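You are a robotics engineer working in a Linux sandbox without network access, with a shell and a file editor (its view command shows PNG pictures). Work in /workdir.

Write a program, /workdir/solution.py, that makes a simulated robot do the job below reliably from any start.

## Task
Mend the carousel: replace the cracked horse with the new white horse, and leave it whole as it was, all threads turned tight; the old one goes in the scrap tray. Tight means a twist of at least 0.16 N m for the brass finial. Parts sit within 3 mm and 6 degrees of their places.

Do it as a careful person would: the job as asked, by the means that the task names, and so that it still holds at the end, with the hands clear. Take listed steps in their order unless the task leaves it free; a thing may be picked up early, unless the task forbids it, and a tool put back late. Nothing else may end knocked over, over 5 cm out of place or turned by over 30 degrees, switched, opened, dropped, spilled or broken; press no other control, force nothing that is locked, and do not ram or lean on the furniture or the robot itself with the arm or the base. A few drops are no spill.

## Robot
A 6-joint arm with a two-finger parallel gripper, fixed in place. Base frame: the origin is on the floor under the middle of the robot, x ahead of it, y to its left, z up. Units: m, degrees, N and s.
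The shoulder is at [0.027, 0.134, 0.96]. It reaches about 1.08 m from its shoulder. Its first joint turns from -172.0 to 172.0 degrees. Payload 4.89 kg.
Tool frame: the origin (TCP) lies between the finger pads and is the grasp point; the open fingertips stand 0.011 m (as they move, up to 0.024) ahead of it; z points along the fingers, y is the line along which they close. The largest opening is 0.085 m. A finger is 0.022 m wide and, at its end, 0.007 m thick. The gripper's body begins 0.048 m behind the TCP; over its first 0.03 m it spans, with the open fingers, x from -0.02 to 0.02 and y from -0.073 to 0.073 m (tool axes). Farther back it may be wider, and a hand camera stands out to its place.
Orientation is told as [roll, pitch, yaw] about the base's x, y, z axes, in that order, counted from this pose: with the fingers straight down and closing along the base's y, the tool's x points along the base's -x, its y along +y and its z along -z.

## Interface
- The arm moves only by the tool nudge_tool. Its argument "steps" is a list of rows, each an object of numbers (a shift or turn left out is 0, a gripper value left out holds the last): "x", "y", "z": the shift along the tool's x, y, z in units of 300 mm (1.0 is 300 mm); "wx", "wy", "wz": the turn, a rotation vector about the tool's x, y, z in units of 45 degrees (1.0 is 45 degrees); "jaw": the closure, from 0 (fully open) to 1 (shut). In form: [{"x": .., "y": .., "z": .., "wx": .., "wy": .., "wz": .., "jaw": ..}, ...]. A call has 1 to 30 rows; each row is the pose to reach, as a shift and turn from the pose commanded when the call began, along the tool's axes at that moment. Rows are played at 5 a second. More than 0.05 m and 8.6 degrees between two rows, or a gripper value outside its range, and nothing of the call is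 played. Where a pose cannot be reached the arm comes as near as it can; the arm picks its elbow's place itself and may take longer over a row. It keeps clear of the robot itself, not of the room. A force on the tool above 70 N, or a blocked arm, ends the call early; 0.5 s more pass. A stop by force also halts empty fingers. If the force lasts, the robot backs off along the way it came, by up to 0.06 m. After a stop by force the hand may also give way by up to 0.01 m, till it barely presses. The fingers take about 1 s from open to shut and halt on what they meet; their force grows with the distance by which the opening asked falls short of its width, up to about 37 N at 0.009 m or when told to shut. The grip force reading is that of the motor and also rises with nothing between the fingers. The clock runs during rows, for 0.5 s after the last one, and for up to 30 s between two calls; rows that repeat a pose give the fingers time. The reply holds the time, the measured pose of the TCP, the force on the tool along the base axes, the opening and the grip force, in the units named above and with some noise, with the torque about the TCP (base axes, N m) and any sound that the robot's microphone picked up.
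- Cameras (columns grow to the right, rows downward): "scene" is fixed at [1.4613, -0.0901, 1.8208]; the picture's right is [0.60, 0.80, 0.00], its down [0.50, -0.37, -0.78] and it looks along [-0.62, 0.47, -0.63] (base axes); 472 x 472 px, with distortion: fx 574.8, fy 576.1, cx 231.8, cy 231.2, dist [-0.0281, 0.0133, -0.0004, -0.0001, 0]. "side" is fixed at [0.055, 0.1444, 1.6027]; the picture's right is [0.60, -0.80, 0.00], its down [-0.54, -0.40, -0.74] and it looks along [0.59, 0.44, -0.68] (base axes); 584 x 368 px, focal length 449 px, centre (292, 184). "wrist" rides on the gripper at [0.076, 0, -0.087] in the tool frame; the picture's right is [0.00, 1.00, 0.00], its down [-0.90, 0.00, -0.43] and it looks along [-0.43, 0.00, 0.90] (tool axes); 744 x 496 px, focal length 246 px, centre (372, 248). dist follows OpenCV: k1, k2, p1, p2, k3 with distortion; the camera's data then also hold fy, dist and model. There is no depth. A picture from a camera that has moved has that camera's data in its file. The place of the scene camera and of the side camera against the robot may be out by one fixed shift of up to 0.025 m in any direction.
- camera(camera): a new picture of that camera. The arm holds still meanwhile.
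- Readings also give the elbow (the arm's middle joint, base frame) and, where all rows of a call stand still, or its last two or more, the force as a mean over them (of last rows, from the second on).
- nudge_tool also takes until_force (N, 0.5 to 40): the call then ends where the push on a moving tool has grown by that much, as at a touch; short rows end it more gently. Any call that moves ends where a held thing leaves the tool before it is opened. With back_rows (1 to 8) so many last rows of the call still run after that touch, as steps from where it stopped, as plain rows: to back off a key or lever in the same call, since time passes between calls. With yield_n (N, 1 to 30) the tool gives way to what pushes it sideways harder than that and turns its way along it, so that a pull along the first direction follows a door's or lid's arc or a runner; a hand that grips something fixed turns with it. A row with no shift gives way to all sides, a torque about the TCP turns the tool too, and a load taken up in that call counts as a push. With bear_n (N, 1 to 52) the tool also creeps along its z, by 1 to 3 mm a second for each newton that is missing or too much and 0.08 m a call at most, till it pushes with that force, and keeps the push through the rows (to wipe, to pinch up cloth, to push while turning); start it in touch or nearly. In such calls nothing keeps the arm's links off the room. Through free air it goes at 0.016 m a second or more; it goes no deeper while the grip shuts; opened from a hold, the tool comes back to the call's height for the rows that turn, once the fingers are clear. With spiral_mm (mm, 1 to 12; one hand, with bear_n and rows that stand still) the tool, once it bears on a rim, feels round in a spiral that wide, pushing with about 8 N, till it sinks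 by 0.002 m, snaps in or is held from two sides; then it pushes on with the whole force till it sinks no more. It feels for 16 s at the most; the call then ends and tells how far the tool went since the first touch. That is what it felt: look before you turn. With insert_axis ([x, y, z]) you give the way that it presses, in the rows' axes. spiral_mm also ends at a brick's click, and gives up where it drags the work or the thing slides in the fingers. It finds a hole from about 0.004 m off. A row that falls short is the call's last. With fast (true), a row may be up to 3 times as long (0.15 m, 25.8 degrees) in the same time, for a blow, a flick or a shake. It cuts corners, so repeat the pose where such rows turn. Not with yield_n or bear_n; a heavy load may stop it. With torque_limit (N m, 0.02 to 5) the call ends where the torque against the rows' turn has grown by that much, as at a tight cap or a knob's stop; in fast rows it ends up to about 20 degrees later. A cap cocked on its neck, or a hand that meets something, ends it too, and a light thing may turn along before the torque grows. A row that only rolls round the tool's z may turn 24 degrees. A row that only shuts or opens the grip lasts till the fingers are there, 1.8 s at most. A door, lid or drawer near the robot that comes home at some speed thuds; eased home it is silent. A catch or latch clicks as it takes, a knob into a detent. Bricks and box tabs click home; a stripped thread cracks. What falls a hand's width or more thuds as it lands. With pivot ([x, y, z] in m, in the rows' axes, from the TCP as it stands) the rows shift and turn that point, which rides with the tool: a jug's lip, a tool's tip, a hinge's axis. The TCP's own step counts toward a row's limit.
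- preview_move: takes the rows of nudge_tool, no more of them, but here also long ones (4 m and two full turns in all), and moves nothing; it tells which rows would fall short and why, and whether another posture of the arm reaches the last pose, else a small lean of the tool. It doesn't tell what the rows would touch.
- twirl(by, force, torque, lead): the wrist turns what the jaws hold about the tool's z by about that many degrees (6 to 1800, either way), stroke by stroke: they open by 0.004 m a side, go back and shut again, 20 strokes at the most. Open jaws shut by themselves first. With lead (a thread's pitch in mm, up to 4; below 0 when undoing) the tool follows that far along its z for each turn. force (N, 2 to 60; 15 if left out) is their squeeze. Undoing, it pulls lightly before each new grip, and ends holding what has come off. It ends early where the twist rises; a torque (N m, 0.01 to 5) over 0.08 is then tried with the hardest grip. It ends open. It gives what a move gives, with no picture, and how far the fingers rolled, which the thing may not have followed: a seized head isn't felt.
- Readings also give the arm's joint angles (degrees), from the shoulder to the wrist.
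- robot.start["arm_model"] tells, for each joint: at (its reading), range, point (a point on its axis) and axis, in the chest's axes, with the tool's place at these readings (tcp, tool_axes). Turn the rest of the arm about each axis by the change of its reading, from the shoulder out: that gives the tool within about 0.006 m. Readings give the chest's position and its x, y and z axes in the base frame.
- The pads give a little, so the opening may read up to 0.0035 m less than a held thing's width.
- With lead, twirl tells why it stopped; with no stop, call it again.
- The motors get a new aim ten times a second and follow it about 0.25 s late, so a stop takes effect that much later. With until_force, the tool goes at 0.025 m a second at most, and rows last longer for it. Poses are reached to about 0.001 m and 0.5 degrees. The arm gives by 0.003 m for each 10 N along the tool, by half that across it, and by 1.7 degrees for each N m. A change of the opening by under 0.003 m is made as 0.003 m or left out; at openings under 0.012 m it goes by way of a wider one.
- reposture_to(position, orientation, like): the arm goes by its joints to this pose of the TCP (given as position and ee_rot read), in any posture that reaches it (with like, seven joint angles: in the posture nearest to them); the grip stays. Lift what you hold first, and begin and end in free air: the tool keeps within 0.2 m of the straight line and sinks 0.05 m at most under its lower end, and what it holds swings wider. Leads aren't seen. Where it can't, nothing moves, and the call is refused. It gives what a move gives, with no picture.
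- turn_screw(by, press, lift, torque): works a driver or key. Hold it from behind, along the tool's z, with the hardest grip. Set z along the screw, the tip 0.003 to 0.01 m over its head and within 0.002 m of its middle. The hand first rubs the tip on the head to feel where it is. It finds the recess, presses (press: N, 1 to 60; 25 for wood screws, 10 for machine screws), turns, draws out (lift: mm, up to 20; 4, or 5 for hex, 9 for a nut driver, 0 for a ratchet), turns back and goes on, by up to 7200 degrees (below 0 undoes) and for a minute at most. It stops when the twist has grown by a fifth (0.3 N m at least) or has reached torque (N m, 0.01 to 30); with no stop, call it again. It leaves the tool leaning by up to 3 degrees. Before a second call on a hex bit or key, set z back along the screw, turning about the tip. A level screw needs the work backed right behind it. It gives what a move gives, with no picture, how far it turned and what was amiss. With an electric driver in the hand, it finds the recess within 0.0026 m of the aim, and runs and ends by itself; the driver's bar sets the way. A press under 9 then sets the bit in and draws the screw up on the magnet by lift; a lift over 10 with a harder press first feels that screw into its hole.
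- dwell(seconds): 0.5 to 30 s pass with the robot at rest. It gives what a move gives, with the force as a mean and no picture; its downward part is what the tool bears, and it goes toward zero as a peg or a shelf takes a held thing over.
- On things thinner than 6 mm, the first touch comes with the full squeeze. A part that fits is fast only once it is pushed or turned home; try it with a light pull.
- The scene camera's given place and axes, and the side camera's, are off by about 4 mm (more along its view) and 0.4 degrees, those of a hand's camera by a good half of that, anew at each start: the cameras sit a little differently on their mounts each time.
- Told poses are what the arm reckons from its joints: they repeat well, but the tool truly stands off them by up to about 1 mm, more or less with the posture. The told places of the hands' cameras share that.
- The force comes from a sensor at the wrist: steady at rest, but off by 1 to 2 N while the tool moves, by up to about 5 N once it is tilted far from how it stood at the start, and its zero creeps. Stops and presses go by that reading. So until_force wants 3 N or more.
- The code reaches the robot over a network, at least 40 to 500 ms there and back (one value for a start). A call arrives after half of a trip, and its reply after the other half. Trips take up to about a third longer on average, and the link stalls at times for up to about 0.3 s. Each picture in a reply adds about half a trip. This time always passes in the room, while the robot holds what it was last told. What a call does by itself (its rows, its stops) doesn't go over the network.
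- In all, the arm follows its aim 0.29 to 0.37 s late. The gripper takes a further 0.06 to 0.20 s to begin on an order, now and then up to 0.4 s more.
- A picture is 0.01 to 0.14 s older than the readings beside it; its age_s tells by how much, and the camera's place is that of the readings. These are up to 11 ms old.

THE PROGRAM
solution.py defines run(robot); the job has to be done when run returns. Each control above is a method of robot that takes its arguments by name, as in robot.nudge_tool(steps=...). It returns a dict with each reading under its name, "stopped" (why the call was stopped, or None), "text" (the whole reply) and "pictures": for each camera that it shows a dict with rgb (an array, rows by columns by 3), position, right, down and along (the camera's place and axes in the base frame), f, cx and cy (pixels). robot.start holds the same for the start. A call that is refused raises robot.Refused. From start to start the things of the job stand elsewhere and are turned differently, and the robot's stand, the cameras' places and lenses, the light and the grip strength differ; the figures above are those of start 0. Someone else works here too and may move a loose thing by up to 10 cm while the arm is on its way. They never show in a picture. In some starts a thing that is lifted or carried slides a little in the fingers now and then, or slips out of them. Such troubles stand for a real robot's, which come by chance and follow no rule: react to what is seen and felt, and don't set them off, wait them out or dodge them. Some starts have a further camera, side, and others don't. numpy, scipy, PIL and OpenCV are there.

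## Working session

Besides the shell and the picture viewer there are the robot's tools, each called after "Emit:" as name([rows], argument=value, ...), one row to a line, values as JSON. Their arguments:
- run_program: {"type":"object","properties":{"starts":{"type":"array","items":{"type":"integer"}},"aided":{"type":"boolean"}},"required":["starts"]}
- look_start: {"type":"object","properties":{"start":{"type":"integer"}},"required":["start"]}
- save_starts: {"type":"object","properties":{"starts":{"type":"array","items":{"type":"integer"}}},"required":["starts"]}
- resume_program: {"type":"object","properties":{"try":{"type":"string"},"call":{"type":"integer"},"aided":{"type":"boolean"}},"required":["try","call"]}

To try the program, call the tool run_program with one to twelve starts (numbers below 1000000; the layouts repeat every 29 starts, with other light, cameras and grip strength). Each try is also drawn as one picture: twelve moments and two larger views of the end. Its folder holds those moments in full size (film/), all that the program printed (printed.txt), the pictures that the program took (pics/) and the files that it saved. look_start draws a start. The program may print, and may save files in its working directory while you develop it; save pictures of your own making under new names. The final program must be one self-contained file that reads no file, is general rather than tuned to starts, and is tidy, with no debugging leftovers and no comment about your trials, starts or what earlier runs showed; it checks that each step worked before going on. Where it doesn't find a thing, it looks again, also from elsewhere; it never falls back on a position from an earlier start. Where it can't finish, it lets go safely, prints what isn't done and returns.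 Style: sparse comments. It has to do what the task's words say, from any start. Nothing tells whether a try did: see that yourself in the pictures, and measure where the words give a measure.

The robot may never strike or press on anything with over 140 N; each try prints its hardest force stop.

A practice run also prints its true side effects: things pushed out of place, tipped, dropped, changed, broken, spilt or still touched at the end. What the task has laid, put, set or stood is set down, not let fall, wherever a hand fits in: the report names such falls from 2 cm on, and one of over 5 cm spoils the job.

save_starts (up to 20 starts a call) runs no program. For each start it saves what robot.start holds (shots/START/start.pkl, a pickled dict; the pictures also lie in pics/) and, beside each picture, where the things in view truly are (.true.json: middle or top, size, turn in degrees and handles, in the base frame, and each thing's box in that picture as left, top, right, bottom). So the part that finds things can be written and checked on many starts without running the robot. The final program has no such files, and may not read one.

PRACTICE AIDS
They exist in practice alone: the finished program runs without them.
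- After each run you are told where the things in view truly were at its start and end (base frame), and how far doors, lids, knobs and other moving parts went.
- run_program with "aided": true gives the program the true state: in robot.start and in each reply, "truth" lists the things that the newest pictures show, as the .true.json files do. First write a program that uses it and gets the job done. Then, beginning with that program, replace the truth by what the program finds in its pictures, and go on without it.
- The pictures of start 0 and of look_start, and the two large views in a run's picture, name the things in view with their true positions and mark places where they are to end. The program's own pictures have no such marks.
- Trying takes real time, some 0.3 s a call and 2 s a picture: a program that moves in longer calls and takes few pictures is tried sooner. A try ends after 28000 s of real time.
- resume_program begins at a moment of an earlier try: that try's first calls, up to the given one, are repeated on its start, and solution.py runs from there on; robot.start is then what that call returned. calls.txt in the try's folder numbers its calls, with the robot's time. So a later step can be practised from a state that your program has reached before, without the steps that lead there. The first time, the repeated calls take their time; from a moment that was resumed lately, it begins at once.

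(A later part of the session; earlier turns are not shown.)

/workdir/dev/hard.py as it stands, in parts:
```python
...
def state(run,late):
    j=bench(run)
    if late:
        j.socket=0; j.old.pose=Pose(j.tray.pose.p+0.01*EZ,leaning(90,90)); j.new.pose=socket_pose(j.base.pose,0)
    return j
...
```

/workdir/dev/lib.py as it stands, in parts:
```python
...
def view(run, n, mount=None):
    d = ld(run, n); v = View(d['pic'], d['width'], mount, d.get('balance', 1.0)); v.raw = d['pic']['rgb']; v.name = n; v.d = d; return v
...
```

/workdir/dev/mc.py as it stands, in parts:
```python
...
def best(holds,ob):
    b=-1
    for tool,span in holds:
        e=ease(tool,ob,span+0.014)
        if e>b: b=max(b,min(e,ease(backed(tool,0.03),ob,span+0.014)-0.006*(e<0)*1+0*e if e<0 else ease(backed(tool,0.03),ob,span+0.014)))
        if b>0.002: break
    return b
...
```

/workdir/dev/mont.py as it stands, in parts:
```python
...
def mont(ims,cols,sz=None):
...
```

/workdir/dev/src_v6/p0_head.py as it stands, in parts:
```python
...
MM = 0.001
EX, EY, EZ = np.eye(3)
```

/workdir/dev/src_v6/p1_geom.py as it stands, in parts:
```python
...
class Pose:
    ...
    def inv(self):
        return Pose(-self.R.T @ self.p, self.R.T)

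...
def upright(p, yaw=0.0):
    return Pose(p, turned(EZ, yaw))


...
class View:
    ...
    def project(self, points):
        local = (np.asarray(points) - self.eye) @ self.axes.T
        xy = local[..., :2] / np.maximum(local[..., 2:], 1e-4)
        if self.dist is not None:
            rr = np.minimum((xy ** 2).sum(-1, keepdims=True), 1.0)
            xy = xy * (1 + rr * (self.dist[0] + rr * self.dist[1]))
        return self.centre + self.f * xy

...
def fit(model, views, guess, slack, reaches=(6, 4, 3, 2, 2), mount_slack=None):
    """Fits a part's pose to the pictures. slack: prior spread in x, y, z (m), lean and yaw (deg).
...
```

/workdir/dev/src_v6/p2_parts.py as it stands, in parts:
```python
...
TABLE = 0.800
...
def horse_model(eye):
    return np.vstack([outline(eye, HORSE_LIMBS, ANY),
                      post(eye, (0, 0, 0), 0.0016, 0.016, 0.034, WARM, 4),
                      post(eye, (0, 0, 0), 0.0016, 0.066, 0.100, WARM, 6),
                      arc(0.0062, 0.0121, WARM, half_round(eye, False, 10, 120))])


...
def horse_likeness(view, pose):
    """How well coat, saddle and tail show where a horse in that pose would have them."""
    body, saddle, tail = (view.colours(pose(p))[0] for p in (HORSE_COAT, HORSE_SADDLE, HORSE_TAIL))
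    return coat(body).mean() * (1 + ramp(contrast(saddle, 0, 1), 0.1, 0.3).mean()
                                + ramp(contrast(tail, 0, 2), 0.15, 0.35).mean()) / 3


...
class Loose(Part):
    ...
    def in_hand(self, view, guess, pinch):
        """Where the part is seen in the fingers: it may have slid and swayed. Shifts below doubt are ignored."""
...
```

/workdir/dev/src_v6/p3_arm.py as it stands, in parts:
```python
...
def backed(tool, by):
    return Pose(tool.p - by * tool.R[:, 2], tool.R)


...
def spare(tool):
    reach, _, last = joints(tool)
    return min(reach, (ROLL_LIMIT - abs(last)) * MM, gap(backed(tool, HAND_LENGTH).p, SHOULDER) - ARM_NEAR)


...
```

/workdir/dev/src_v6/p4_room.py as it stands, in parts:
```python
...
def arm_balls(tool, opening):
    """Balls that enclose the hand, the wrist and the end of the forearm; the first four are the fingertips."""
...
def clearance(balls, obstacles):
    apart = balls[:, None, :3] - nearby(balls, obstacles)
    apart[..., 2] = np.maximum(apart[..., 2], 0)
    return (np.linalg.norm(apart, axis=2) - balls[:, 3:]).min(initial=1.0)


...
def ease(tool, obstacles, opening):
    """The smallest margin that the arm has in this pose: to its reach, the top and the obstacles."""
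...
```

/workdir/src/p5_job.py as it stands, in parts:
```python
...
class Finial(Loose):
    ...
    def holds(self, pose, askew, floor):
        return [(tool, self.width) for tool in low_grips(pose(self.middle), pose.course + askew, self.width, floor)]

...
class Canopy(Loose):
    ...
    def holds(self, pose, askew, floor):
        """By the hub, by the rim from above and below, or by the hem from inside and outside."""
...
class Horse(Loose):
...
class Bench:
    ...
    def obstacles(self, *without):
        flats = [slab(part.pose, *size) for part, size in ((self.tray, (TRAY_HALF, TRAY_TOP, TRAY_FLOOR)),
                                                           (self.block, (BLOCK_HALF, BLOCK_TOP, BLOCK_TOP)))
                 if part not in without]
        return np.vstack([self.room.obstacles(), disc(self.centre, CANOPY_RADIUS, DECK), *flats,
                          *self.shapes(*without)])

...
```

```bash
cd /workdir; python3 dev/st.py 049_start5002 60 | cut -c1-130; python3 dev/st.py 049_start5003 60 | tail -14| cut -c1-130; sed -n 105,111p runs/049_start5002/printed.txt | cut -c1-220; cat dev/hard.py
```

```text
== 049_start5002
87: lay finial 332,754,800 l0 c0
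88: INJECT finial row 15 of 21 remove_finial.lay.carry.go [0.3465, 0.7414, 0.8454] 0
105: see finial v18 near 346,741,810: 0.52 357,717,816 l6 c141 T 357,716,815 l0
110: Could not stand the finial up: the fingers met something on their way to the finial.
120: see finial v21 near 357,716,810: 0.40 357,716,815 l0 c114 T 357,716,815 l0
126: lay finial 332,754,800 l0 c-90
127: INJECT finial row 18 of 30 retrieve_finial.stand.lay.carry.go [0.3388, 0.7408, 0.8505] 0
139: see finial v25 near 338,742,810: 0.72 335,741,815 l3 c-98 T 335,741,815 l0
154: lay canopy 452,784,800 l0 c0
186: lay cracked horse 269,568,807 l80 c54
200: see cracked horse v38 near 305,616,810: 0.77 297,611,811 l90 c55 T 298,611,811 l90
218: INJECT new horse row 4 of 12 fit_new.carry.go [0.6307, 0.5513, 0.9301] 0
236: see new horse v47 near 631,559,810: 0.71 648,637,807 l90 c173 T 648,639,807 l90
245: lay new horse 340,754,804 l80 c130
265: see new horse v53 near 302,799,810: 0.83 307,791,808 l98 c131 T 308,792,809 l98
271: Could not fit the new horse: stopped in row 3: the held thing left the tool.
287: see new horse v59 near 301,798,810: 0.82 310,792,807 l90 c136 T 310,792,807 l90
295: lay new horse 360,789,804 l80 c170
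315: see new horse v65 near 302,799,810: 0.85 312,798,807 l90 c170 T 312,799,807 l90
321: lay new horse 323,856,808 l90 c-110
341: see new horse v71 near 302,799,810: 0.88 305,808,807 l90 c-110 T 304,808,807 l90
370: see new horse v77 near 749,621,810: 0.73 762,635,823 l90 c65 T 762,634,823 l90
376: lay new horse 282,744,804 l80 c70
397: see new horse v83 near 302,799,810: 0.82 300,789,807 l90 c70 T 301,789,807 l90
402: lay new horse 250,829,808 l90 c-30
422: see new horse v89 near 302,799,810: 0.88 295,804,807 l91 c-29 T 294,803,807 l90
442: Could not fit the new horse: the new horse cannot be taken.
517: see finial v104 near 335,742,810: 0.67 335,740,815 l4 c-90 T 335,740,815 l0
613: The carousel is mended.
285: see finial v52 near 442,664,810: 0.90 496,701,808 l123 c3 T 495,701,809 l123
290: lay finial 445,714,817 l123 c11
304: see finial v56 near 450,715,810: 0.89 460,706,808 l125 c37 T 459,706,809 l123
309: lay finial 305,701,812 l90 c-169
324: see finial v60 near 299,700,810: 0.60 292,698,812 l91 c-169 T 291,698,812 l90
329: lay finial 299,705,812 l90 c-89
343: see finial v64 near 299,700,810: 0.77 299,690,812 l90 c-91 T 299,690,812 l90
348: lay finial 448,718,807 l38 c-69
362: see finial v68 near 450,715,810: 0.72 448,720,815 l3 c-113 T 447,721,815 l0
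371: Could not screw the finial tight: stopped in row 9: the held thing left the tool.
381: see finial v73 near 439,661,810: 0.20 566,567,820 l28 c-89 T 574,556,815 l0
402: see finial v82 near 435,506,810: 0.64 575,556,815 l2 c-96 T 574,556,815 l0
409: see finial v85 near 575,556,810: 0.71 575,556,815 l1 c-120 T 574,556,815 l0
497: The carousel is mended.
SIGHTINGS finial ['v18', 'v19', 'v20'] near [346. 741. 810.] 0.52 [357. 717. 816.] lean 6 course 141 | 0.49 [357. 716. 816.] lean 2 course 148  TRUE [0.357, 0.716, 0.815] yaw 61.0 tilt 0 z [0.8, 0.83]
  #78 209.1 retrieve_finial.stand.pick_up.travel.go [0.3691, 0.7082, 1.0596] [5.1, 18.5, -23.6] F[0.1, -0.1, 0.1] T0.01 w0.0387 g0 q6 75  
  #79 212.1 retrieve_finial.stand.pick_up.travel.go [0.3695, 0.7065, 0.8562] [0.1, 20.0, -39.2] F[0.1, 0.0, 0.2] T0.01 w0.0387 g0 q6 89  
  #80 213.6 retrieve_finial.stand.pick_up.grip.touch [0.3692, 0.707, 0.8551] [0.0, 20.1, -39.2] F[0.3, -0.1, 0.2] T0.02 w0.0387 g0 q6 89 stopped in row 2: TOUCH 
  #81 215.2 retrieve_finial.stand.pick_up.grip.go [0.3694, 0.707, 0.8562] [0.1, 20.0, -39.2] F[0.2, -0.3, 0.0] T0.01 w0.0387 g0 q6 89  
Could not stand the finial up: the fingers met something on their way to the finial.
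  #82 218.1 recover.feel [0.3695, 0.707, 0.8562] [0.1, 20.0, -39.2] F[0.47, -0.22, 0.11] T0.02 w0.0387 g0 q6 89  
from dev.bench import *
def state(run,late):
    j=bench(run)
    if late:
        j.socket=0; j.old.pose=Pose(j.tray.pose.p+0.01*EZ,leaning(90,90)); j.new.pose=socket_pose(j.base.pose,0)
    return j
def fin(j,x,y,lean,course):
    j.finial.pose=j.finial.resting(np.array([x/1000,y/1000,TABLE]),turned(EZ,course)@leaning(lean))
    p=j.finial.pose; p.p[:2]+=np.array([x,y])/1000-p(0.015*EZ)[:2]; return p
CASES=[('022_start10',375,937,121,12),('022_start19',804,543,90,-125),('022_start19',757,569,123,35),('022_start20',583,575,123,125),('022_start23',662,580,123,80),('022_start18',523,691,0,0)]
if __name__=='__main__':
  ims=[]
  for run,*c in CASES:
    j=state(run,True); p=fin(j,*c); ob=j.obstacles(j.finial); best=[]
    for askew in j.finial.askews:
        for k,(tool,span) in enumerate(j.finial.holds(p,askew,j.floor)):
            b=arm_balls(tool,span+0.014); cl=[clearance(b[i:i+1],ob) for i in range(len(b))]
            best.append((round(1000*min(ease(backed(tool,by),ob,span+0.014) for by in (0,0.03))),askew,k,'spare %.0f'%(1000*spare(tool)),'table %.0f'%(1000*((b[4:,2]-b[4:,3]).min()-TABLE)),'ball',int(np.argmin(cl)),round(1000*min(cl))))
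    print(run,c); [print('   ',b) for b in sorted(best,reverse=True)[:3]]
    im=np.full((330,450,3),255,np.uint8); T=lambda q:(int((q[0]-0.05)*500),int((1.03-q[1])*500))
    for q in ob[np.argsort(ob[:,2])]:
        h=min((q[2]-TABLE)/0.27,1); cv2.circle(im,T(q),2,(int(255*(1-h)),100,int(255*h)),-1)
    cv2.circle(im,T(p.p),6,(0,0,0),2); ims.append(im)
  cv2.imwrite('dev/m1.png',mont(ims,3))
```

View /workdir/runs/049_start5006/film.png

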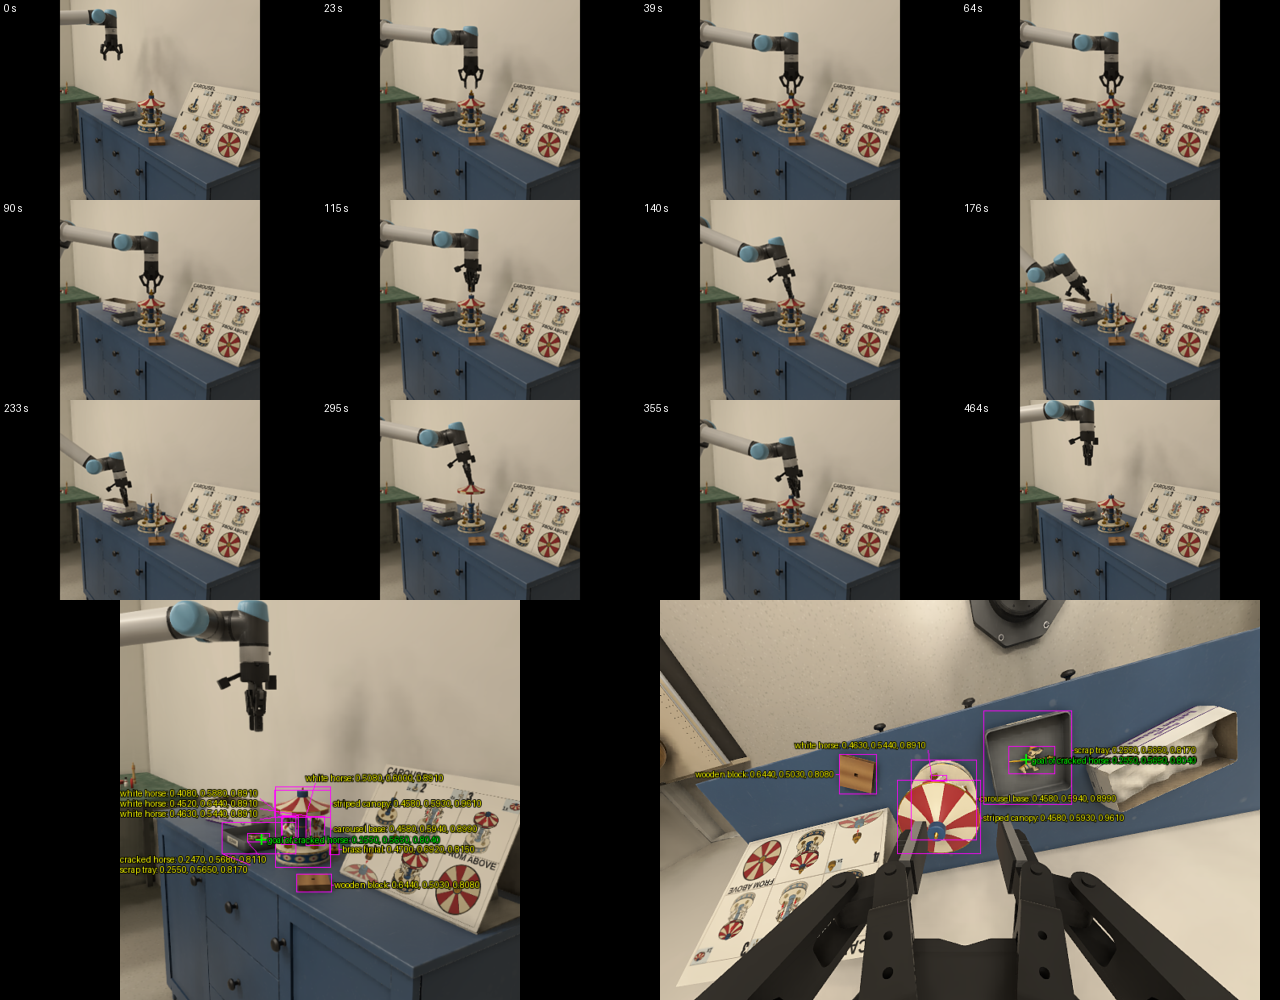

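```bash
cd /workdir; cat dev/bench.py; cat > dev/stuck.py <<'EOF'
from dev.mc import *
import sys
run=sys.argv[1]; j=state(run,True); c=[float(a) for a in sys.argv[2:6]]
p=fin(j,*c); ob=j.obstacles(j.finial); best=[]
print(j.centre,j.room.facing,j.room.front,j.room.back)
for askew in j.finial.askews:
    for k,(tool,span) in enumerate(j.finial.holds(p,askew,j.floor)):
        b=arm_balls(tool,span+0.014); cl=[clearance(b[i:i+1],ob) for i in range(len(b))]
        best.append((round(1000*min(ease(backed(tool,by),ob,span+0.014) for by in (0,0.03))),askew,k,'spare %.0f'%(1000*spare(tool)),'table %.0f'%(1000*((b[4:,2]-b[4:,3]).min()-TABLE)),[(i,round(1000*x)) for i,x in enumerate(cl) if x<0.002],np.round(tool.R[:,2],2)))
[print('   ',b) for b in sorted(best,key=lambda b:-b[0])[:10]]
im=np.full((660,900,3),255,np.uint8); T=lambda q:(int((q[0]+0.1)*1000),int((1.03-q[1])*1000))
for q in ob[np.argsort(ob[:,2])]:
    h=min((q[2]-TABLE)/0.27,1); cv2.circle(im,T(q),3,(int(255*(1-h)),100,int(255*h)),-1)
cv2.circle(im,T(p.p),12,(0,0,0),2); cv2.imwrite('/tmp/a.png',im)
EOF
python3 -m dev.stuck 049_start5006 470 692 0 156
```

```text
from dev.data import *
class FakeRobot:
    start=dict(width=0.085,position=[0.4167,0.2269,1.2577],ee_rot=[0,0,0],stopped=None)
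def bench(run):
    j=Job(FakeRobot()); L=open(f'/workdir/runs/{run}/printed.txt').read().split('\n')
    def pose(l):
        m=re.search(r'\[([^\]]*)\] yaw (\S+)',l); return upright(np.array([float(x) for x in m.group(1).split()])/1000,float(m.group(2)))
    j.canopy.pose=pose([l for l in L if l.startswith('MOUNT')][0]); j.centre=at_height(j.canopy.pose.p,TABLE)
    for part in (j.tray,j.block,j.base):
        c=[l for l in L if l.startswith('SPOT '+part.name) and 'NOT' not in l]
        if c: part.pose=pose(c[0])
    j.room=Room([V(run,'v%02d'%k) for k in range(2,5)],j.centre)
    j.room.see(V(run,'v00'),V(run,'v01'))
    for point, radius in ((j.centre, 0.13), (j.tray.pose.p, 0.15), (j.block.pose.p, 0.1)): j.room.explain(point, radius)
    return j
[0.4578 0.5937 0.8   ] 90.5208557844162 0.42552060230760835 0.8451396271243705
    (-12, -55, 13, 'spare 58', 'table 17', [(0, 0), (5, -4), (6, -10), (12, -12), (16, -1)], array([ 0.15, -0.21, -0.97]))
    (-14, -25, 9, 'spare 74', 'table 16', [(1, -2), (3, -2), (7, -5), (8, -11), (9, -10), (11, 1), (16, -14)], array([ 0.58, -0.27, -0.77]))
    (-14, 72, 11, 'spare 8', 'table 17', [(12, -14)], array([-0.08, -0.25, -0.97]))
    (-14, -72, 13, 'spare 41', 'table 17', [(12, -14)], array([ 0.08, -0.25, -0.97]))
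    (-15, -40, 7, 'spare 68', 'table 17', [(0, -3), (4, 0), (5, -5), (6, -5), (14, -5), (16, -13)], array([ 0.38, -0.32, -0.87]))
    (-15, 90, 11, 'spare 24', 'table 17', [(12, -15)], array([-0.  , -0.26, -0.97]))
    (-16, 25, 4, 'spare 27', 'table 17', [(2, -3), (4, -2), (5, -11), (6, -16), (11, -15), (14, -6), (16, -16)], array([-0.31, -0.14, -0.94]))
    (-18, -40, 8, 'spare 84', 'table 17', [(3, -3), (7, -2), (8, -9), (9, -16), (11, -18), (16, -13)], array([ 0.26, -0.22, -0.94]))
    (-20, 25, 11, 'spare 10', 'table 17', [(1, -3), (7, -3), (8, -14), (9, -20), (10, -2), (12, -7)], array([-0.23, -0.11, -0.97]))
    (-20, -25, 7, 'spare 85', 'table 17', [(0, -3), (2, -1), (4, -5), (5, -13), (6, -17), (16, -20)], array([ 0.45, -0.21, -0.87]))
```

View /tmp/a.png

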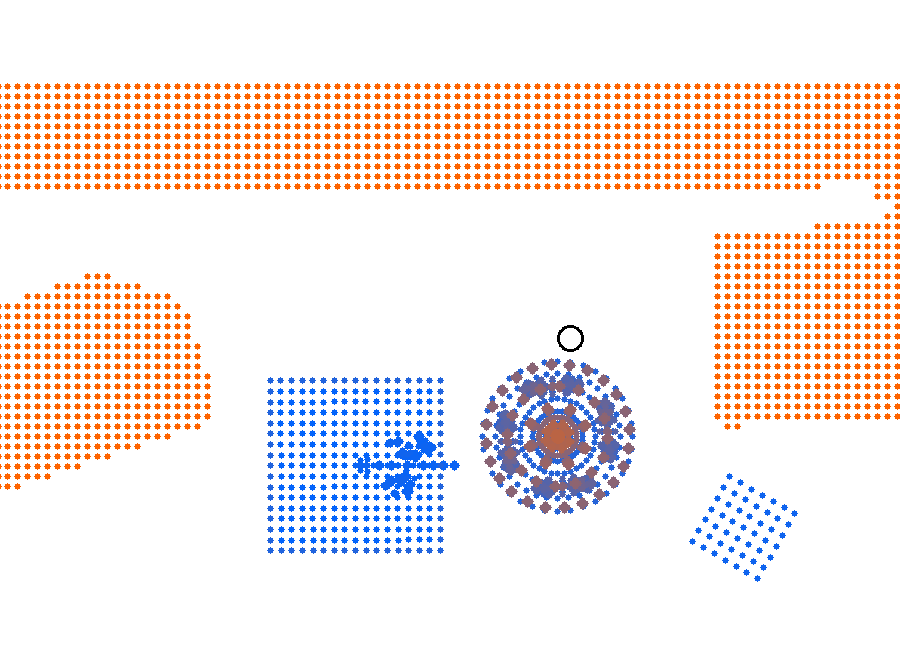

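```bash
cd /workdir; sed -n '266,272p;288,296p;316,322p;342,364p' runs/049_start5002/printed.txt | cut -c1-200
```

```text
  #198 626.8 fit_new.stand_new.pick_up.travel.go [0.2907, 0.8106, 0.925] [0.1, -14.9, 130.5] F[0.7, 0.1, 0.4] T0.03 w0.0179 g0 q6 -69  
  #199 628.5 fit_new.stand_new.pick_up.travel.go [0.2907, 0.8104, 0.8571] [0.1, -14.9, 130.5] F[0.5, 0.2, 0.4] T0.03 w0.0179 g0 q6 -69  
  #200 631.0 fit_new.stand_new.pick_up.grip.touch [0.2854, 0.8163, 0.8287] [0.1, -14.9, 130.5] F[0.9, 0.2, 0.7] T0.03 w0.0179 g0 q6 -68  
  #201 632.6 fit_new.stand_new.pick_up.grip.jaws [0.2854, 0.8163, 0.8283] [0.1, -14.9, 130.5] F[0.71, 0.31, 0.65] T0.03 w0.0040 g34 q6 -68  
  #202 634.5 fit_new.stand_new.pick_up.go [0.2857, 0.8162, 0.84] [0.1, -14.9, 130.5] F[0.7, -0.1, 0.0] T0.02 w0.0000 g31 q6 -68 stopped in row 3: the held thing left the tool 
Could not fit the new horse: stopped in row 3: the held thing left the tool; the commanded pose is now the measured one.
  #203 637.4 recover.feel [0.2857, 0.8162, 0.8399] [0.1, -14.9, 130.5] F[0.51, 0.11, -0.01] T0.02 w0.0000 g32 q6 -68  
  #216 702.1 fit_new.stand_new.pick_up.travel.go [0.2943, 0.807, 0.8572] [0.0, 20.1, -43.9] F[0.8, 0.4, 0.8] T0.04 w0.0179 g0 q6 104  
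  #217 703.6 fit_new.stand_new.pick_up.grip.settle.go [0.2943, 0.807, 0.8574] [0.0, 20.1, -43.9] F[0.4, 0.3, 0.8] T0.02 w0.0179 g0 q6 104  
  #218 705.1 fit_new.stand_new.pick_up.grip.settle.go [0.2944, 0.807, 0.8561] [0.0, 20.1, -43.9] F[1.0, 0.4, 1.0] T0.05 w0.0179 g0 q6 104  
  #219 706.5 fit_new.stand_new.pick_up.grip.settle.go [0.2936, 0.8065, 0.8561] [0.0, 20.1, -43.9] F[1.0, 0.4, 0.6] T0.04 w0.0179 g0 q6 104  
  #220 709.0 fit_new.stand_new.pick_up.grip.touch [0.2866, 0.8139, 0.8287] [0.0, 20.1, -43.9] F[0.4, 0.3, 0.6] T0.04 w0.0179 g0 q6 104  
  #221 710.9 fit_new.stand_new.pick_up.grip.jaws [0.2866, 0.8138, 0.8292] [-0.1, 20.0, -43.9] F[0.24, 0.38, 1.22] T0.03 w0.0040 g35 q6 104  
  #222 712.8 fit_new.stand_new.pick_up.go [0.2866, 0.8136, 0.8414] [0.0, 20.1, -43.9] F[0.7, 0.4, -0.3] T0.02 w0.0040 g35 q6 104  
LAY new horse [360.3 788.8 804.1] yaw 80.0 lean 80.0 sup -1.00 course 170
  #223 740.9 fit_new.stand_new.lay.carry.go [0.2842, 0.8025, 0.8654] [-0.4, 30.2, -10.2] F[-0.45, 0.27, 0.19] T0.02 w0.0040 g34 q6 64  
  #239 812.2 fit_new.stand_new.pick_up.travel.go [0.347, 0.7912, 0.8568] [-0.2, -14.9, -10.2] F[0.7, 0.7, 0.8] T0.00 w0.0179 g0 q6 75  
  #240 813.7 fit_new.stand_new.pick_up.grip.settle.go [0.347, 0.7912, 0.857] [-0.2, -14.9, -10.2] F[0.7, 0.4, 0.6] T0.01 w0.0179 g0 q6 75  
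  #241 816.3 fit_new.stand_new.pick_up.grip.touch [0.3543, 0.79, 0.8285] [0.2, -15.1, -10.3] F[0.4, 1.0, 0.5] T-0.03 w0.0179 g0 q6 74  
  #242 818.0 fit_new.stand_new.pick_up.grip.jaws [0.3542, 0.79, 0.8286] [0.2, -15.1, -10.3] F[0.61, 0.6, 0.6] T0.00 w0.0123 g39 q6 74  
  #243 820.0 fit_new.stand_new.pick_up.go [0.3542, 0.7899, 0.8407] [0.2, -15.1, -10.3] F[0.6, 0.4, -0.2] T-0.01 w0.0123 g39 q6 74  
LAY new horse [322.6 855.5 808.4] yaw 160.0 lean 90.0 sup -1.00 course -110
  #244 828.0 fit_new.stand_new.lay.carry.go [0.3199, 0.8484, 0.8547] [0.4, -14.9, 70.0] F[1.8, 0.2, 0.1] T0.05 w0.0123 g39 q6 -6  
  #260 873.9 fit_new.stand_new.pick_up.travel.go [0.2845, 0.7515, 0.8543] [0.2, -30.2, 69.9] F[2.3, 0.2, 0.1] T0.15 w0.0179 g0 q6 -7  
  #261 876.3 fit_new.stand_new.pick_up.grip.touch [0.2894, 0.7654, 0.829] [0.2, -30.2, 69.9] F[1.9, 0.3, 0.1] T0.12 w0.0179 g0 q6 -6  
  #262 878.2 fit_new.stand_new.pick_up.grip.jaws [0.2894, 0.7653, 0.829] [0.2, -30.2, 69.9] F[1.92, 0.26, 0.23] T0.14 w0.0040 g34 q6 -6  
  #263 880.1 fit_new.stand_new.pick_up.go [0.2895, 0.7651, 0.8411] [0.2, -30.2, 69.9] F[2.1, 0.0, -0.6] T0.13 w0.0040 g35 q6 -6  
  #264 887.3 fit_new.stand_new.carry.go [0.5866, 0.6575, 1.0837] [45.2, 21.3, -28.8] F[2.4, 0.7, -0.7] T0.21 w0.0040 g35 q6 82  
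  #265 892.4 fit_new.stand_new.carry.go [0.7458, 0.5997, 0.931] [-0.1, 59.8, -95.9] F[2.87, 0.45, -0.39] T0.32 w0.0040 g34 q6 135  
LOOK v74 #266 892.4 fit_new.stand_new.look [0.7458, 0.5997, 0.931] [-0.1, 59.8, -95.9]
HAND new horse [749.7 639.  816.3] yaw -5.5 lean 11.3 sup 0.54 moved [  2.1  17.5 -18.7]  TRUE [0.749, 0.622, 0.885] yaw -10.0 tilt 3 z [0.834, 0.936]
SPOT block v74 NOT FOUND  TRUE [0.748, 0.622, 0.808] yaw -5.0 tilt 0 z [0.8, 0.816]
  #267 896.4 fit_new.stand_new.seat.settle.go [0.7468, 0.6052, 0.9393] [-0.1, 48.1, -95.8] F[2.6, 0.4, -0.7] T0.24 w0.0040 g34 q6 129  
  #268 897.8 fit_new.stand_new.seat.feel [0.7469, 0.6052, 0.9395] [-0.1, 48.2, -95.8] F[2.48, 0.37, -0.78] T0.22 w0.0040 g35 q6 129  
  #269 901.1 fit_new.stand_new.seat.touch [0.7469, 0.605, 0.9218] [0.3, 48.6, -95.5] F[2.5, 0.4, -0.4] T0.24 w0.0040 g34 q6 129  
  #270 902.5 fit_new.stand_new.seat.feel [0.7469, 0.6051, 0.9219] [0.3, 48.6, -95.5] F[2.67, 0.34, -0.44] T0.23 w0.0040 g35 q6 129  
  #271 904.0 fit_new.stand_new.release.jaws [0.7469, 0.605, 0.9219] [0.3, 48.6, -95.5] F[2.69, 0.3, -0.31] T0.23 w0.0179 g0 q6 129  
  #272 905.9 fit_new.stand_new.release.go [0.7445, 0.5828, 0.9418] [0.3, 48.6, -95.5] F[2.8, 0.6, -0.8] T0.27 w0.0179 g0 q6 128  
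  #273 912.2 fit_new.take_new.sight.travel.go [0.7056, 0.5814, 1.0606] [3.2, -16.2, 54.3] F[1.4, 0.4, -0.1] T0.04 w0.0179 g0 q6 -23  
  #274 914.3 fit_new.take_new.sight.travel.go [0.7039, 0.5812, 1.0201] [-0.1, -14.9, 62.1] F[1.2, 0.3, 0.1] T0.04 w0.0179 g0 q6 -30  
LOOK v75 #275 914.3 fit_new.take_new.sight.look [0.7039, 0.5812, 1.0201] [-0.1, -14.9, 62.1]
SPOT block v75 [749.  621.4 799.9] yaw -5.5 lean 0.0 sup 0.94  TRUE [0.748, 0.622, 0.808] yaw -5.0 tilt 0 z [0.8, 0.816]
  #276 917.6 fit_new.take_new.sight.travel.go [0.7046, 0.5809, 1.0201] [0.0, -15.0, 107.0] F[1.1, 0.2, 0.2] T0.04 w0.0179 g0 q6 -78  
LOOK v76 #277 917.6 fit_new.take_new.sight.look [0.7046, 0.5809, 1.0201] [0.0, -15.0, 107.0]
SPOT block v76 [748.1 621.2 800. ] yaw -5.3 lean 0.0 sup 0.94  TRUE [0.748, 0.622, 0.808] yaw -5.0 tilt 0 z [0.8, 0.816]
  #278 922.0 fit_new.stand_new.locate.close_ups.travel.go [0.7416, 0.5668, 0.9054] [0.3, -29.9, 82.2] F[2.1, 0.1, 0.3] T0.15 w0.0449 g0 q6 -54  
```

```bash
cd /workdir; sed -n 657,775p solution.py; grep -h "^HAND new horse" runs/049_*/printed.txt | cut -c1-170 | awk '{print}' | tail -62 | grep -v "moved \[ *-\?[01]\.[0-9]\? \+-\?[01]\.[0-9]\? \+-\?[01]\.[0-9]\? *\]"
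```

```text
class Part:
    """A thing with its last known pose; it looks the same after each turn by period degrees."""
    height_slack = 0.0007

    def __init__(self, name, model, guesses=None, period=360.0, least=0.5):
        self.name, self.model, self.guesses = name, model, guesses
        self.period, self.least, self.pose = period, least, None

    def match(self, view, guess, lean=0.0):
        slack = (0.005, 0.005, self.height_slack, lean, 8)
        found = fit(self.model, [view], guess, slack)
        if gap(found.p, guess.p) > 0.003:
            found = fit(self.model, [view], upright(at_height(found.p, guess.p[2]), found.yaw), slack)
        return found if found.support >= self.least else None

    def spot(self, view, centre=None):
        """Looks for the upright part at its last place, then all round. Tells whether it was found."""
        found = None
        if self.pose:
            level = TABLE + CANOPY_SEAT * (self.pose.p[2] > TABLE + CANOPY_SEAT / 2)
            found = self.match(view, upright(at_height(self.pose.p, level), self.pose.yaw))
        if not found or found.support < 0.7:
            chart = Chart(self.pose.p, 0.24, 0.002) if centre is None else Chart(centre, 0.5, 0.003)
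            matches = [found] + [self.match(view, guess) for guess in self.guesses(chart, view)]
            found = max(filter(None, matches), key=lambda pose: pose.support, default=None)
        if found:
            self.adopt(found)
        return bool(found)

    def adopt(self, pose):
        """Takes on the pose, turned to the like-looking one that is nearest to the last."""
        if self.pose:
            change = self.pose.R.T @ pose.R
            turn = bearing((change[0, 0] + change[1, 1], change[1, 0] - change[0, 1]))
            pose.R = pose.R @ turned(EZ, wrap(turn, self.period) - turn)
        self.pose = pose


class Loose(Part):
    """A part that gets carried. Each kind has its width between the fingers, balls, marks and middle,
    the footprint that it needs when set down, and the holds by which it can be picked up after a fall.
    """
    grain, doubt, trust, fallen = 1, 0.0, 0.45, False
    slides, sways, askews = (3, 6, 10, 13), (), (0, 25, -25)

    def resting(self, point, R):
        """The pose in that attitude with its middle over the point, and its lowest spot at that height."""
        lowest = (self.balls[:, :3] @ R[2] - self.balls[:, 3]).min()
        return Pose(at_height(point - R @ self.middle, point[2] - lowest), R)

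    def tipped(self, lean):
        """Its present attitude, tipped up or down to that lean and turned towards x."""
        return turned(EY, lean - self.pose.lean) @ turned(EZ, -self.pose.course) @ self.pose.R

    def squeezed(self, grasp):
        """Its pose in the tool's axes once the fingers have shut."""
        return grasp

    def heights(self, places, attitudes, floor):
        points = places[:, None] + self.balls[:, :3] @ attitudes.transpose(0, 2, 1)
        return (points[..., 2] - self.balls[:, 3] - floor(points)).min(1)

    def evolve(self, stages, seed, leans, floor):
        """Breeds poses round the seed until the marks lie on their stains; half of them rest on the floor."""
        rng = np.random.default_rng(0)
        middles = seed + rng.normal(0, 0.005 * self.grain, (1200, 3))
        turns = Rotation.from_euler('ZYZ', rng.uniform((0, leans[0], 0), (360, leans[1], 360), (1200, 3)), True)
        for step in range(18):
            attitudes, fine = turns.as_matrix(), 0.86 ** step
            heights = self.heights(middles - attitudes @ self.middle, attitudes, floor)
            middles[1::2, 2] -= heights[1::2]
            heights[1::2] = 0
            places = middles - attitudes @ self.middle
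            score = agreement(self.marks, stages[step // 6], places, attitudes) * grounded(heights)
            best = np.argsort(-score)[:int(150 * fine)]
            parents, noise = np.repeat(np.resize(best, 300), 2), rng.normal(0, fine, (600, 6))
            noise[:2 * len(best)] = 0
            middles = middles[parents] + 0.004 * self.grain * noise[:, :3]
            turns = Rotation.from_rotvec(0.3 * noise[:, 3:]) * turns[parents]
        return Pose(places[best[0]], attitudes[best[0]]), score.max()

    def sightings(self, views, near, room, floor):
        """Poses in any attitude that agree with pictures of the point, the best first."""
        wide, *stages = zip(*(stained(view, near, self.grain) for view in views))
        chart, levels = room.chart, TABLE + self.grain * np.arange(0.008, 0.07, 0.012)
        votes = np.array([np.mean([(stains[..., list(self.marks)].prod(2) * seen + 0.001) ** 0.3
                                   for stains, seen in (chart.look(view, z) for view in wide)], 0) for z in levels])
        votes *= room.open() * np.exp(-2 * chart.distance(near))
        found = []
        for cell, leans in product(chart.peaks(votes.max(0), 0.02 + 0.01 * self.grain, 0.14, 5),
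                                   ((0, 55), (55, 100), (80, 115), (115, 180))):
            seed = at_height(chart.xy[cell], levels[votes[:, cell[0], cell[1]].argmax()])
            guess, score = self.evolve(stages, seed, leans, floor)
            if score > 0.35:
                pose = fit(self.model, views, guess, (0.003, 0.003, 0.003, 12, 12), (4, 3, 2, 2, 2))
                pose.support *= score * grounded(self.heights(pose.p[None], pose.R[None], floor)[0])
                found.append(pose)
        return sorted(found, key=lambda pose: -pose.support)

    def in_hand(self, view, guess, pinch):
        """Where the part is seen in the fingers: it may have slid and swayed. Shifts below doubt are ignored."""
        best = fit(self.model, [view], guess, (0.002, 0.002, 0.001, 2, 3))
        for sways, slack in (((0,), 0.001), (self.sways, 0.003)):
            for x, y, drop in product(sways, sways, MM * np.array(self.slides)):
                slid = Pose(pinch, turned((x, y, 0), 1)) @ Pose(guess.p - drop * EZ - pinch, guess.R)
                slid = fit(self.model, [view], slid, (slack, slack, 0.003, 4, 3))
                if slid.support > best.support + 0.04:
                    best = slid
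            if best.support > 0.65:
                break
        if best.support < self.trust:
            return None
        if close(best, guess, self.doubt, 6):
            return guess
        return best if close(best, guess, 0.002, 3) else fit(self.model, [view], best, (0.002, 0.002, 0.003, 4, 3))


# ---------------------------------------------------------------- the arm

HAND new horse UNSEEN [339.5 753.5 829.6] yaw 40.2 lean 80.1 sup -1.00 moved None  TRUE [0.308, 0.792, 0.839] yaw 40.0 tilt 80 z [0.823, 0.855]
HAND new horse UNSEEN [360.3 788.9 829.3] yaw 80.0 lean 80.2 sup -1.00 moved None  TRUE [0.312, 0.799, 0.839] yaw 80.0 tilt 80 z [0.823, 0.855]
HAND new horse [749.7 639.  816.3] yaw -5.5 lean 11.3 sup 0.54 moved [  2.1  17.5 -18.7]  TRUE [0.749, 0.622, 0.885] yaw -10.0 tilt 3 z [0.834, 0.936]
HAND new horse UNSEEN [250.5 829.2 833.7] yaw -120.0 lean 90.0 sup -1.00 moved None  TRUE [0.294, 0.803, 0.833] yaw -119.0 tilt 92 z [0.822, 0.844]
HAND new horse [747.9 623.7 833.6] yaw -4.3 lean 1.8 sup 0.82 moved [-0.8  2.8 -0.8]  TRUE [0.749, 0.621, 0.885] yaw -5.0 tilt 3 z [0.834, 0.936]
HAND new horse [813.6 558.4 831. ] yaw -10.1 lean 8.3 sup 0.58 moved [ 2.1 15.7 -4.2]  TRUE [0.813, 0.542, 0.885] yaw -11.0 tilt 0 z [0.835, 0.936]
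HAND new horse [811.8 543.4 800.6] yaw -10.6 lean 0.7 sup 0.82 moved [ 0.3  0.5 -9.6]  TRUE [0.812, 0.534, 0.866] yaw -12.0 tilt 9 z [0.815, 0.918]
HAND new horse UNSEEN [302.9 583.  828.7] yaw 119.8 lean 79.8 sup -1.00 moved None  TRUE [0.259, 0.56, 0.839] yaw 120.0 tilt 79 z [0.822, 0.855]
HAND new horse UNSEEN [611.6 510.1 829.6] yaw 99.6 lean 80.0 sup -1.00 moved None  TRUE [0.563, 0.503, 0.839] yaw 100.0 tilt 80 z [0.823, 0.855]
```

```bash
cd /workdir; cat dev/data.py | head -50; cat dev/inhand3.py; grep -n -B3 "HAND new horse \[813.6" runs/049_start5004/printed.txt | cut -c1-170
```

```text
from dev.lib import *
import re, ast
KEY = {'canopy': 'striped canopy', 'finial': 'brass finial', 'cracked horse': 'cracked horse', 'new horse': 'white horse'}
def samples(tag, part):
    out=[]
    for d in sorted(glob.glob(f'/workdir/runs/{tag}_*'),key=lambda s:int(s.split('start')[1])):
        run=os.path.basename(d); L=open(d+'/printed.txt').read().split('\n'); cur=None; lastv=None
        for l in L:
            if l.startswith('LOOK'): lastv=l.split()[1]
            if l.startswith('RESULT '+part):
                m=re.match(r'RESULT .* last \[(.*?)\] centre \[(.*?)\] tray \[(.*?)\] (.*)',l)
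                la,c,t=[np.array([float(x) for x in m.group(k).split()]) for k in (1,2,3)]
                cur=dict(run=run,last=la,centre=c,tray=t,true=ast.literal_eval(m.group(4)),over=lastv,near=[]); out.append(cur)
            if l.startswith('DATA '+part): cur['near'].append(l.split()[-1])
    return [s for s in out if s['near']]
def V(run,n): return view(run,n,ld(run,n)['mount'])
def crop(v,p,r,size=200,img=None):
    c=v.project(np.array(p)); d=(np.array(p)-v.eye)@v.axes[2]; h=246*r/d; s=size/2/h
    M=np.array([[s,0,-(c[0]-h)*s],[0,s,-(c[1]-h)*s]])
    im=cv2.warpAffine(np.ascontiguousarray((v.raw if img is None else img)[...,::-1]),M,(size,size),flags=cv2.INTER_CUBIC)[::-1,::-1].copy()
    return im
if __name__=='__main__':
    part=sys.argv[2]; r=float(sys.argv[3]); ims=[]
    for s in samples(sys.argv[1],part):
        for n in ([s['over']]+s['near']+[None]*3)[:4]:
            im=crop(V(s['run'],n),s['true']['centre'],r,160) if n else np.zeros((160,160,3),np.uint8)
            cv2.putText(im,'%s %s t%d'%(s['run'][9:],n,s['true']['tilt']),(2,12),0,0.4,(0,255,255),1); ims.append(im)
    cv2.imwrite('dev/m1.png',mont(ims,8))
import sys,re,time; sys.path.insert(0,'/workdir')
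from dev.lib import *
h=Horse('h',horse_model); n=0; diff=0
for f in sorted(glob.glob('/workdir/runs/03[68]_start*/printed.txt')):
    run=f.split('/')[-2]; L=open(f).read().split('\n')
    for a,b in zip(L,L[1:]):
        m=re.match(r'HAND (?:cracked|new) horse (UNSEEN )?\[(.*?)\] yaw (\S+) lean (\S+) sup (\S+) moved (None|\[.*?\])(.*)',b)
        if not m or not a.startswith('LOOK') or float(m[4])>3: continue
        name=a.split()[1]; d=ld(run,name); v=view(run,name,d['mount'])
        p=np.array(m[2].split(),float)*MM-(0 if m[1] else np.array(m[6][1:-1].split(),float)*MM)
        g=upright(p,float(m[3])); t0=time.time()
        r=h.in_hand(v,g,Pose(d['p'],d['R'])(0.02*EZ)); n+=1
        old=None if m[1] else np.array(m[2].split(),float)*MM
        if (r is None)!=(old is None) or r is not None and np.linalg.norm(r.p-old)>0.001:
            print(run,name,'old',old,'new',r and ps(r),m[7],'%.1fs'%(time.time()-t0))
print(n)
232-  #169 373.4 fit_new.stand_new.pick_up.go [0.6839, 0.505, 0.8407] [0.0, -29.9, 33.7] F[-0.3, 0.4, 0.3] T-0.03 w0.0040 g31 q6 -4  
233-  #170 379.7 fit_new.stand_new.carry.go [0.808, 0.5208, 0.9307] [-0.2, 60.0, -100.1] F[-1.47, 0.86, 0.38] T-0.19 w0.0040 g30 q6 132  
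234-LOOK v49 #171 379.7 fit_new.stand_new.look [0.808, 0.5208, 0.9307] [-0.2, 60.0, -100.1]
235:HAND new horse [813.6 558.4 831. ] yaw -10.1 lean 8.3 sup 0.58 moved [ 2.1 15.7 -4.2]  TRUE [0.813, 0.542, 0.885] yaw -11.0 tilt 0 z [0.835, 0.936]
```

```bash
cd /workdir; cat > dev/inhand4.py <<'EOF'
from dev.data import *
h=Horse('h',horse_model); ims=[]
for run,name,p,yaw,seen in (('049_start5002','v74',(747.6,621.5,835),-5.3,(749.7,639,816.3)),('049_start5004','v49',(811.5,542.7,835.2),-10.1,(813.6,558.4,831))):
    d=ld(run,name); v=view(run,name,d['mount']); g=upright(np.array(p)*MM,yaw)
    f=fit(h.model,[v],g,(0.002,0.002,0.001,2,3)); r=h.in_hand(v,g,Pose(d['p'],d['R'])(0.02*EZ))
    print(run,'plain',ps(f),'result',r and ps(r), 'like', horse_likeness(v,f), r and horse_likeness(v,r))
    for pose in (None,f,r):
        im=np.ascontiguousarray(v.raw.copy())
        c=v.project(g(0.05*EZ)); S=4; x0,y0=int(c[0]-50),int(c[1]-55)
        im=cv2.resize(im[y0:y0+110,x0:x0+100],None,fx=S,fy=S,interpolation=cv2.INTER_CUBIC)
        if pose:
            rows=horse_model(pose.inv()(v.eye))
            for u in v.project(pose(rows[:,:3])): cv2.circle(im,(int((u[0]-x0+.5)*S),int((u[1]-y0+.5)*S)),2,(0,255,0),-1)
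        ims.append(im[::-1,::-1,::-1].copy())
cv2.imwrite('/tmp/a.png',mont(ims,3))
EOF
python3 -m dev.inhand4
```

```text
049_start5002 plain [747.89 622.04 835.05] yaw -5.31 lean 0.43 sup 0.32 result [748.88 631.32 814.66] yaw -5.32 lean 8.34 sup 0.62 like 0.351961 0.16459759
049_start5004 plain [811.29 543.02 835.27] yaw -10.03 lean 0.37 sup 0.45 result [813.63 558.35 831.  ] yaw -10.00 lean 8.55 sup 0.58 like 0.34496132 0.19414051
```

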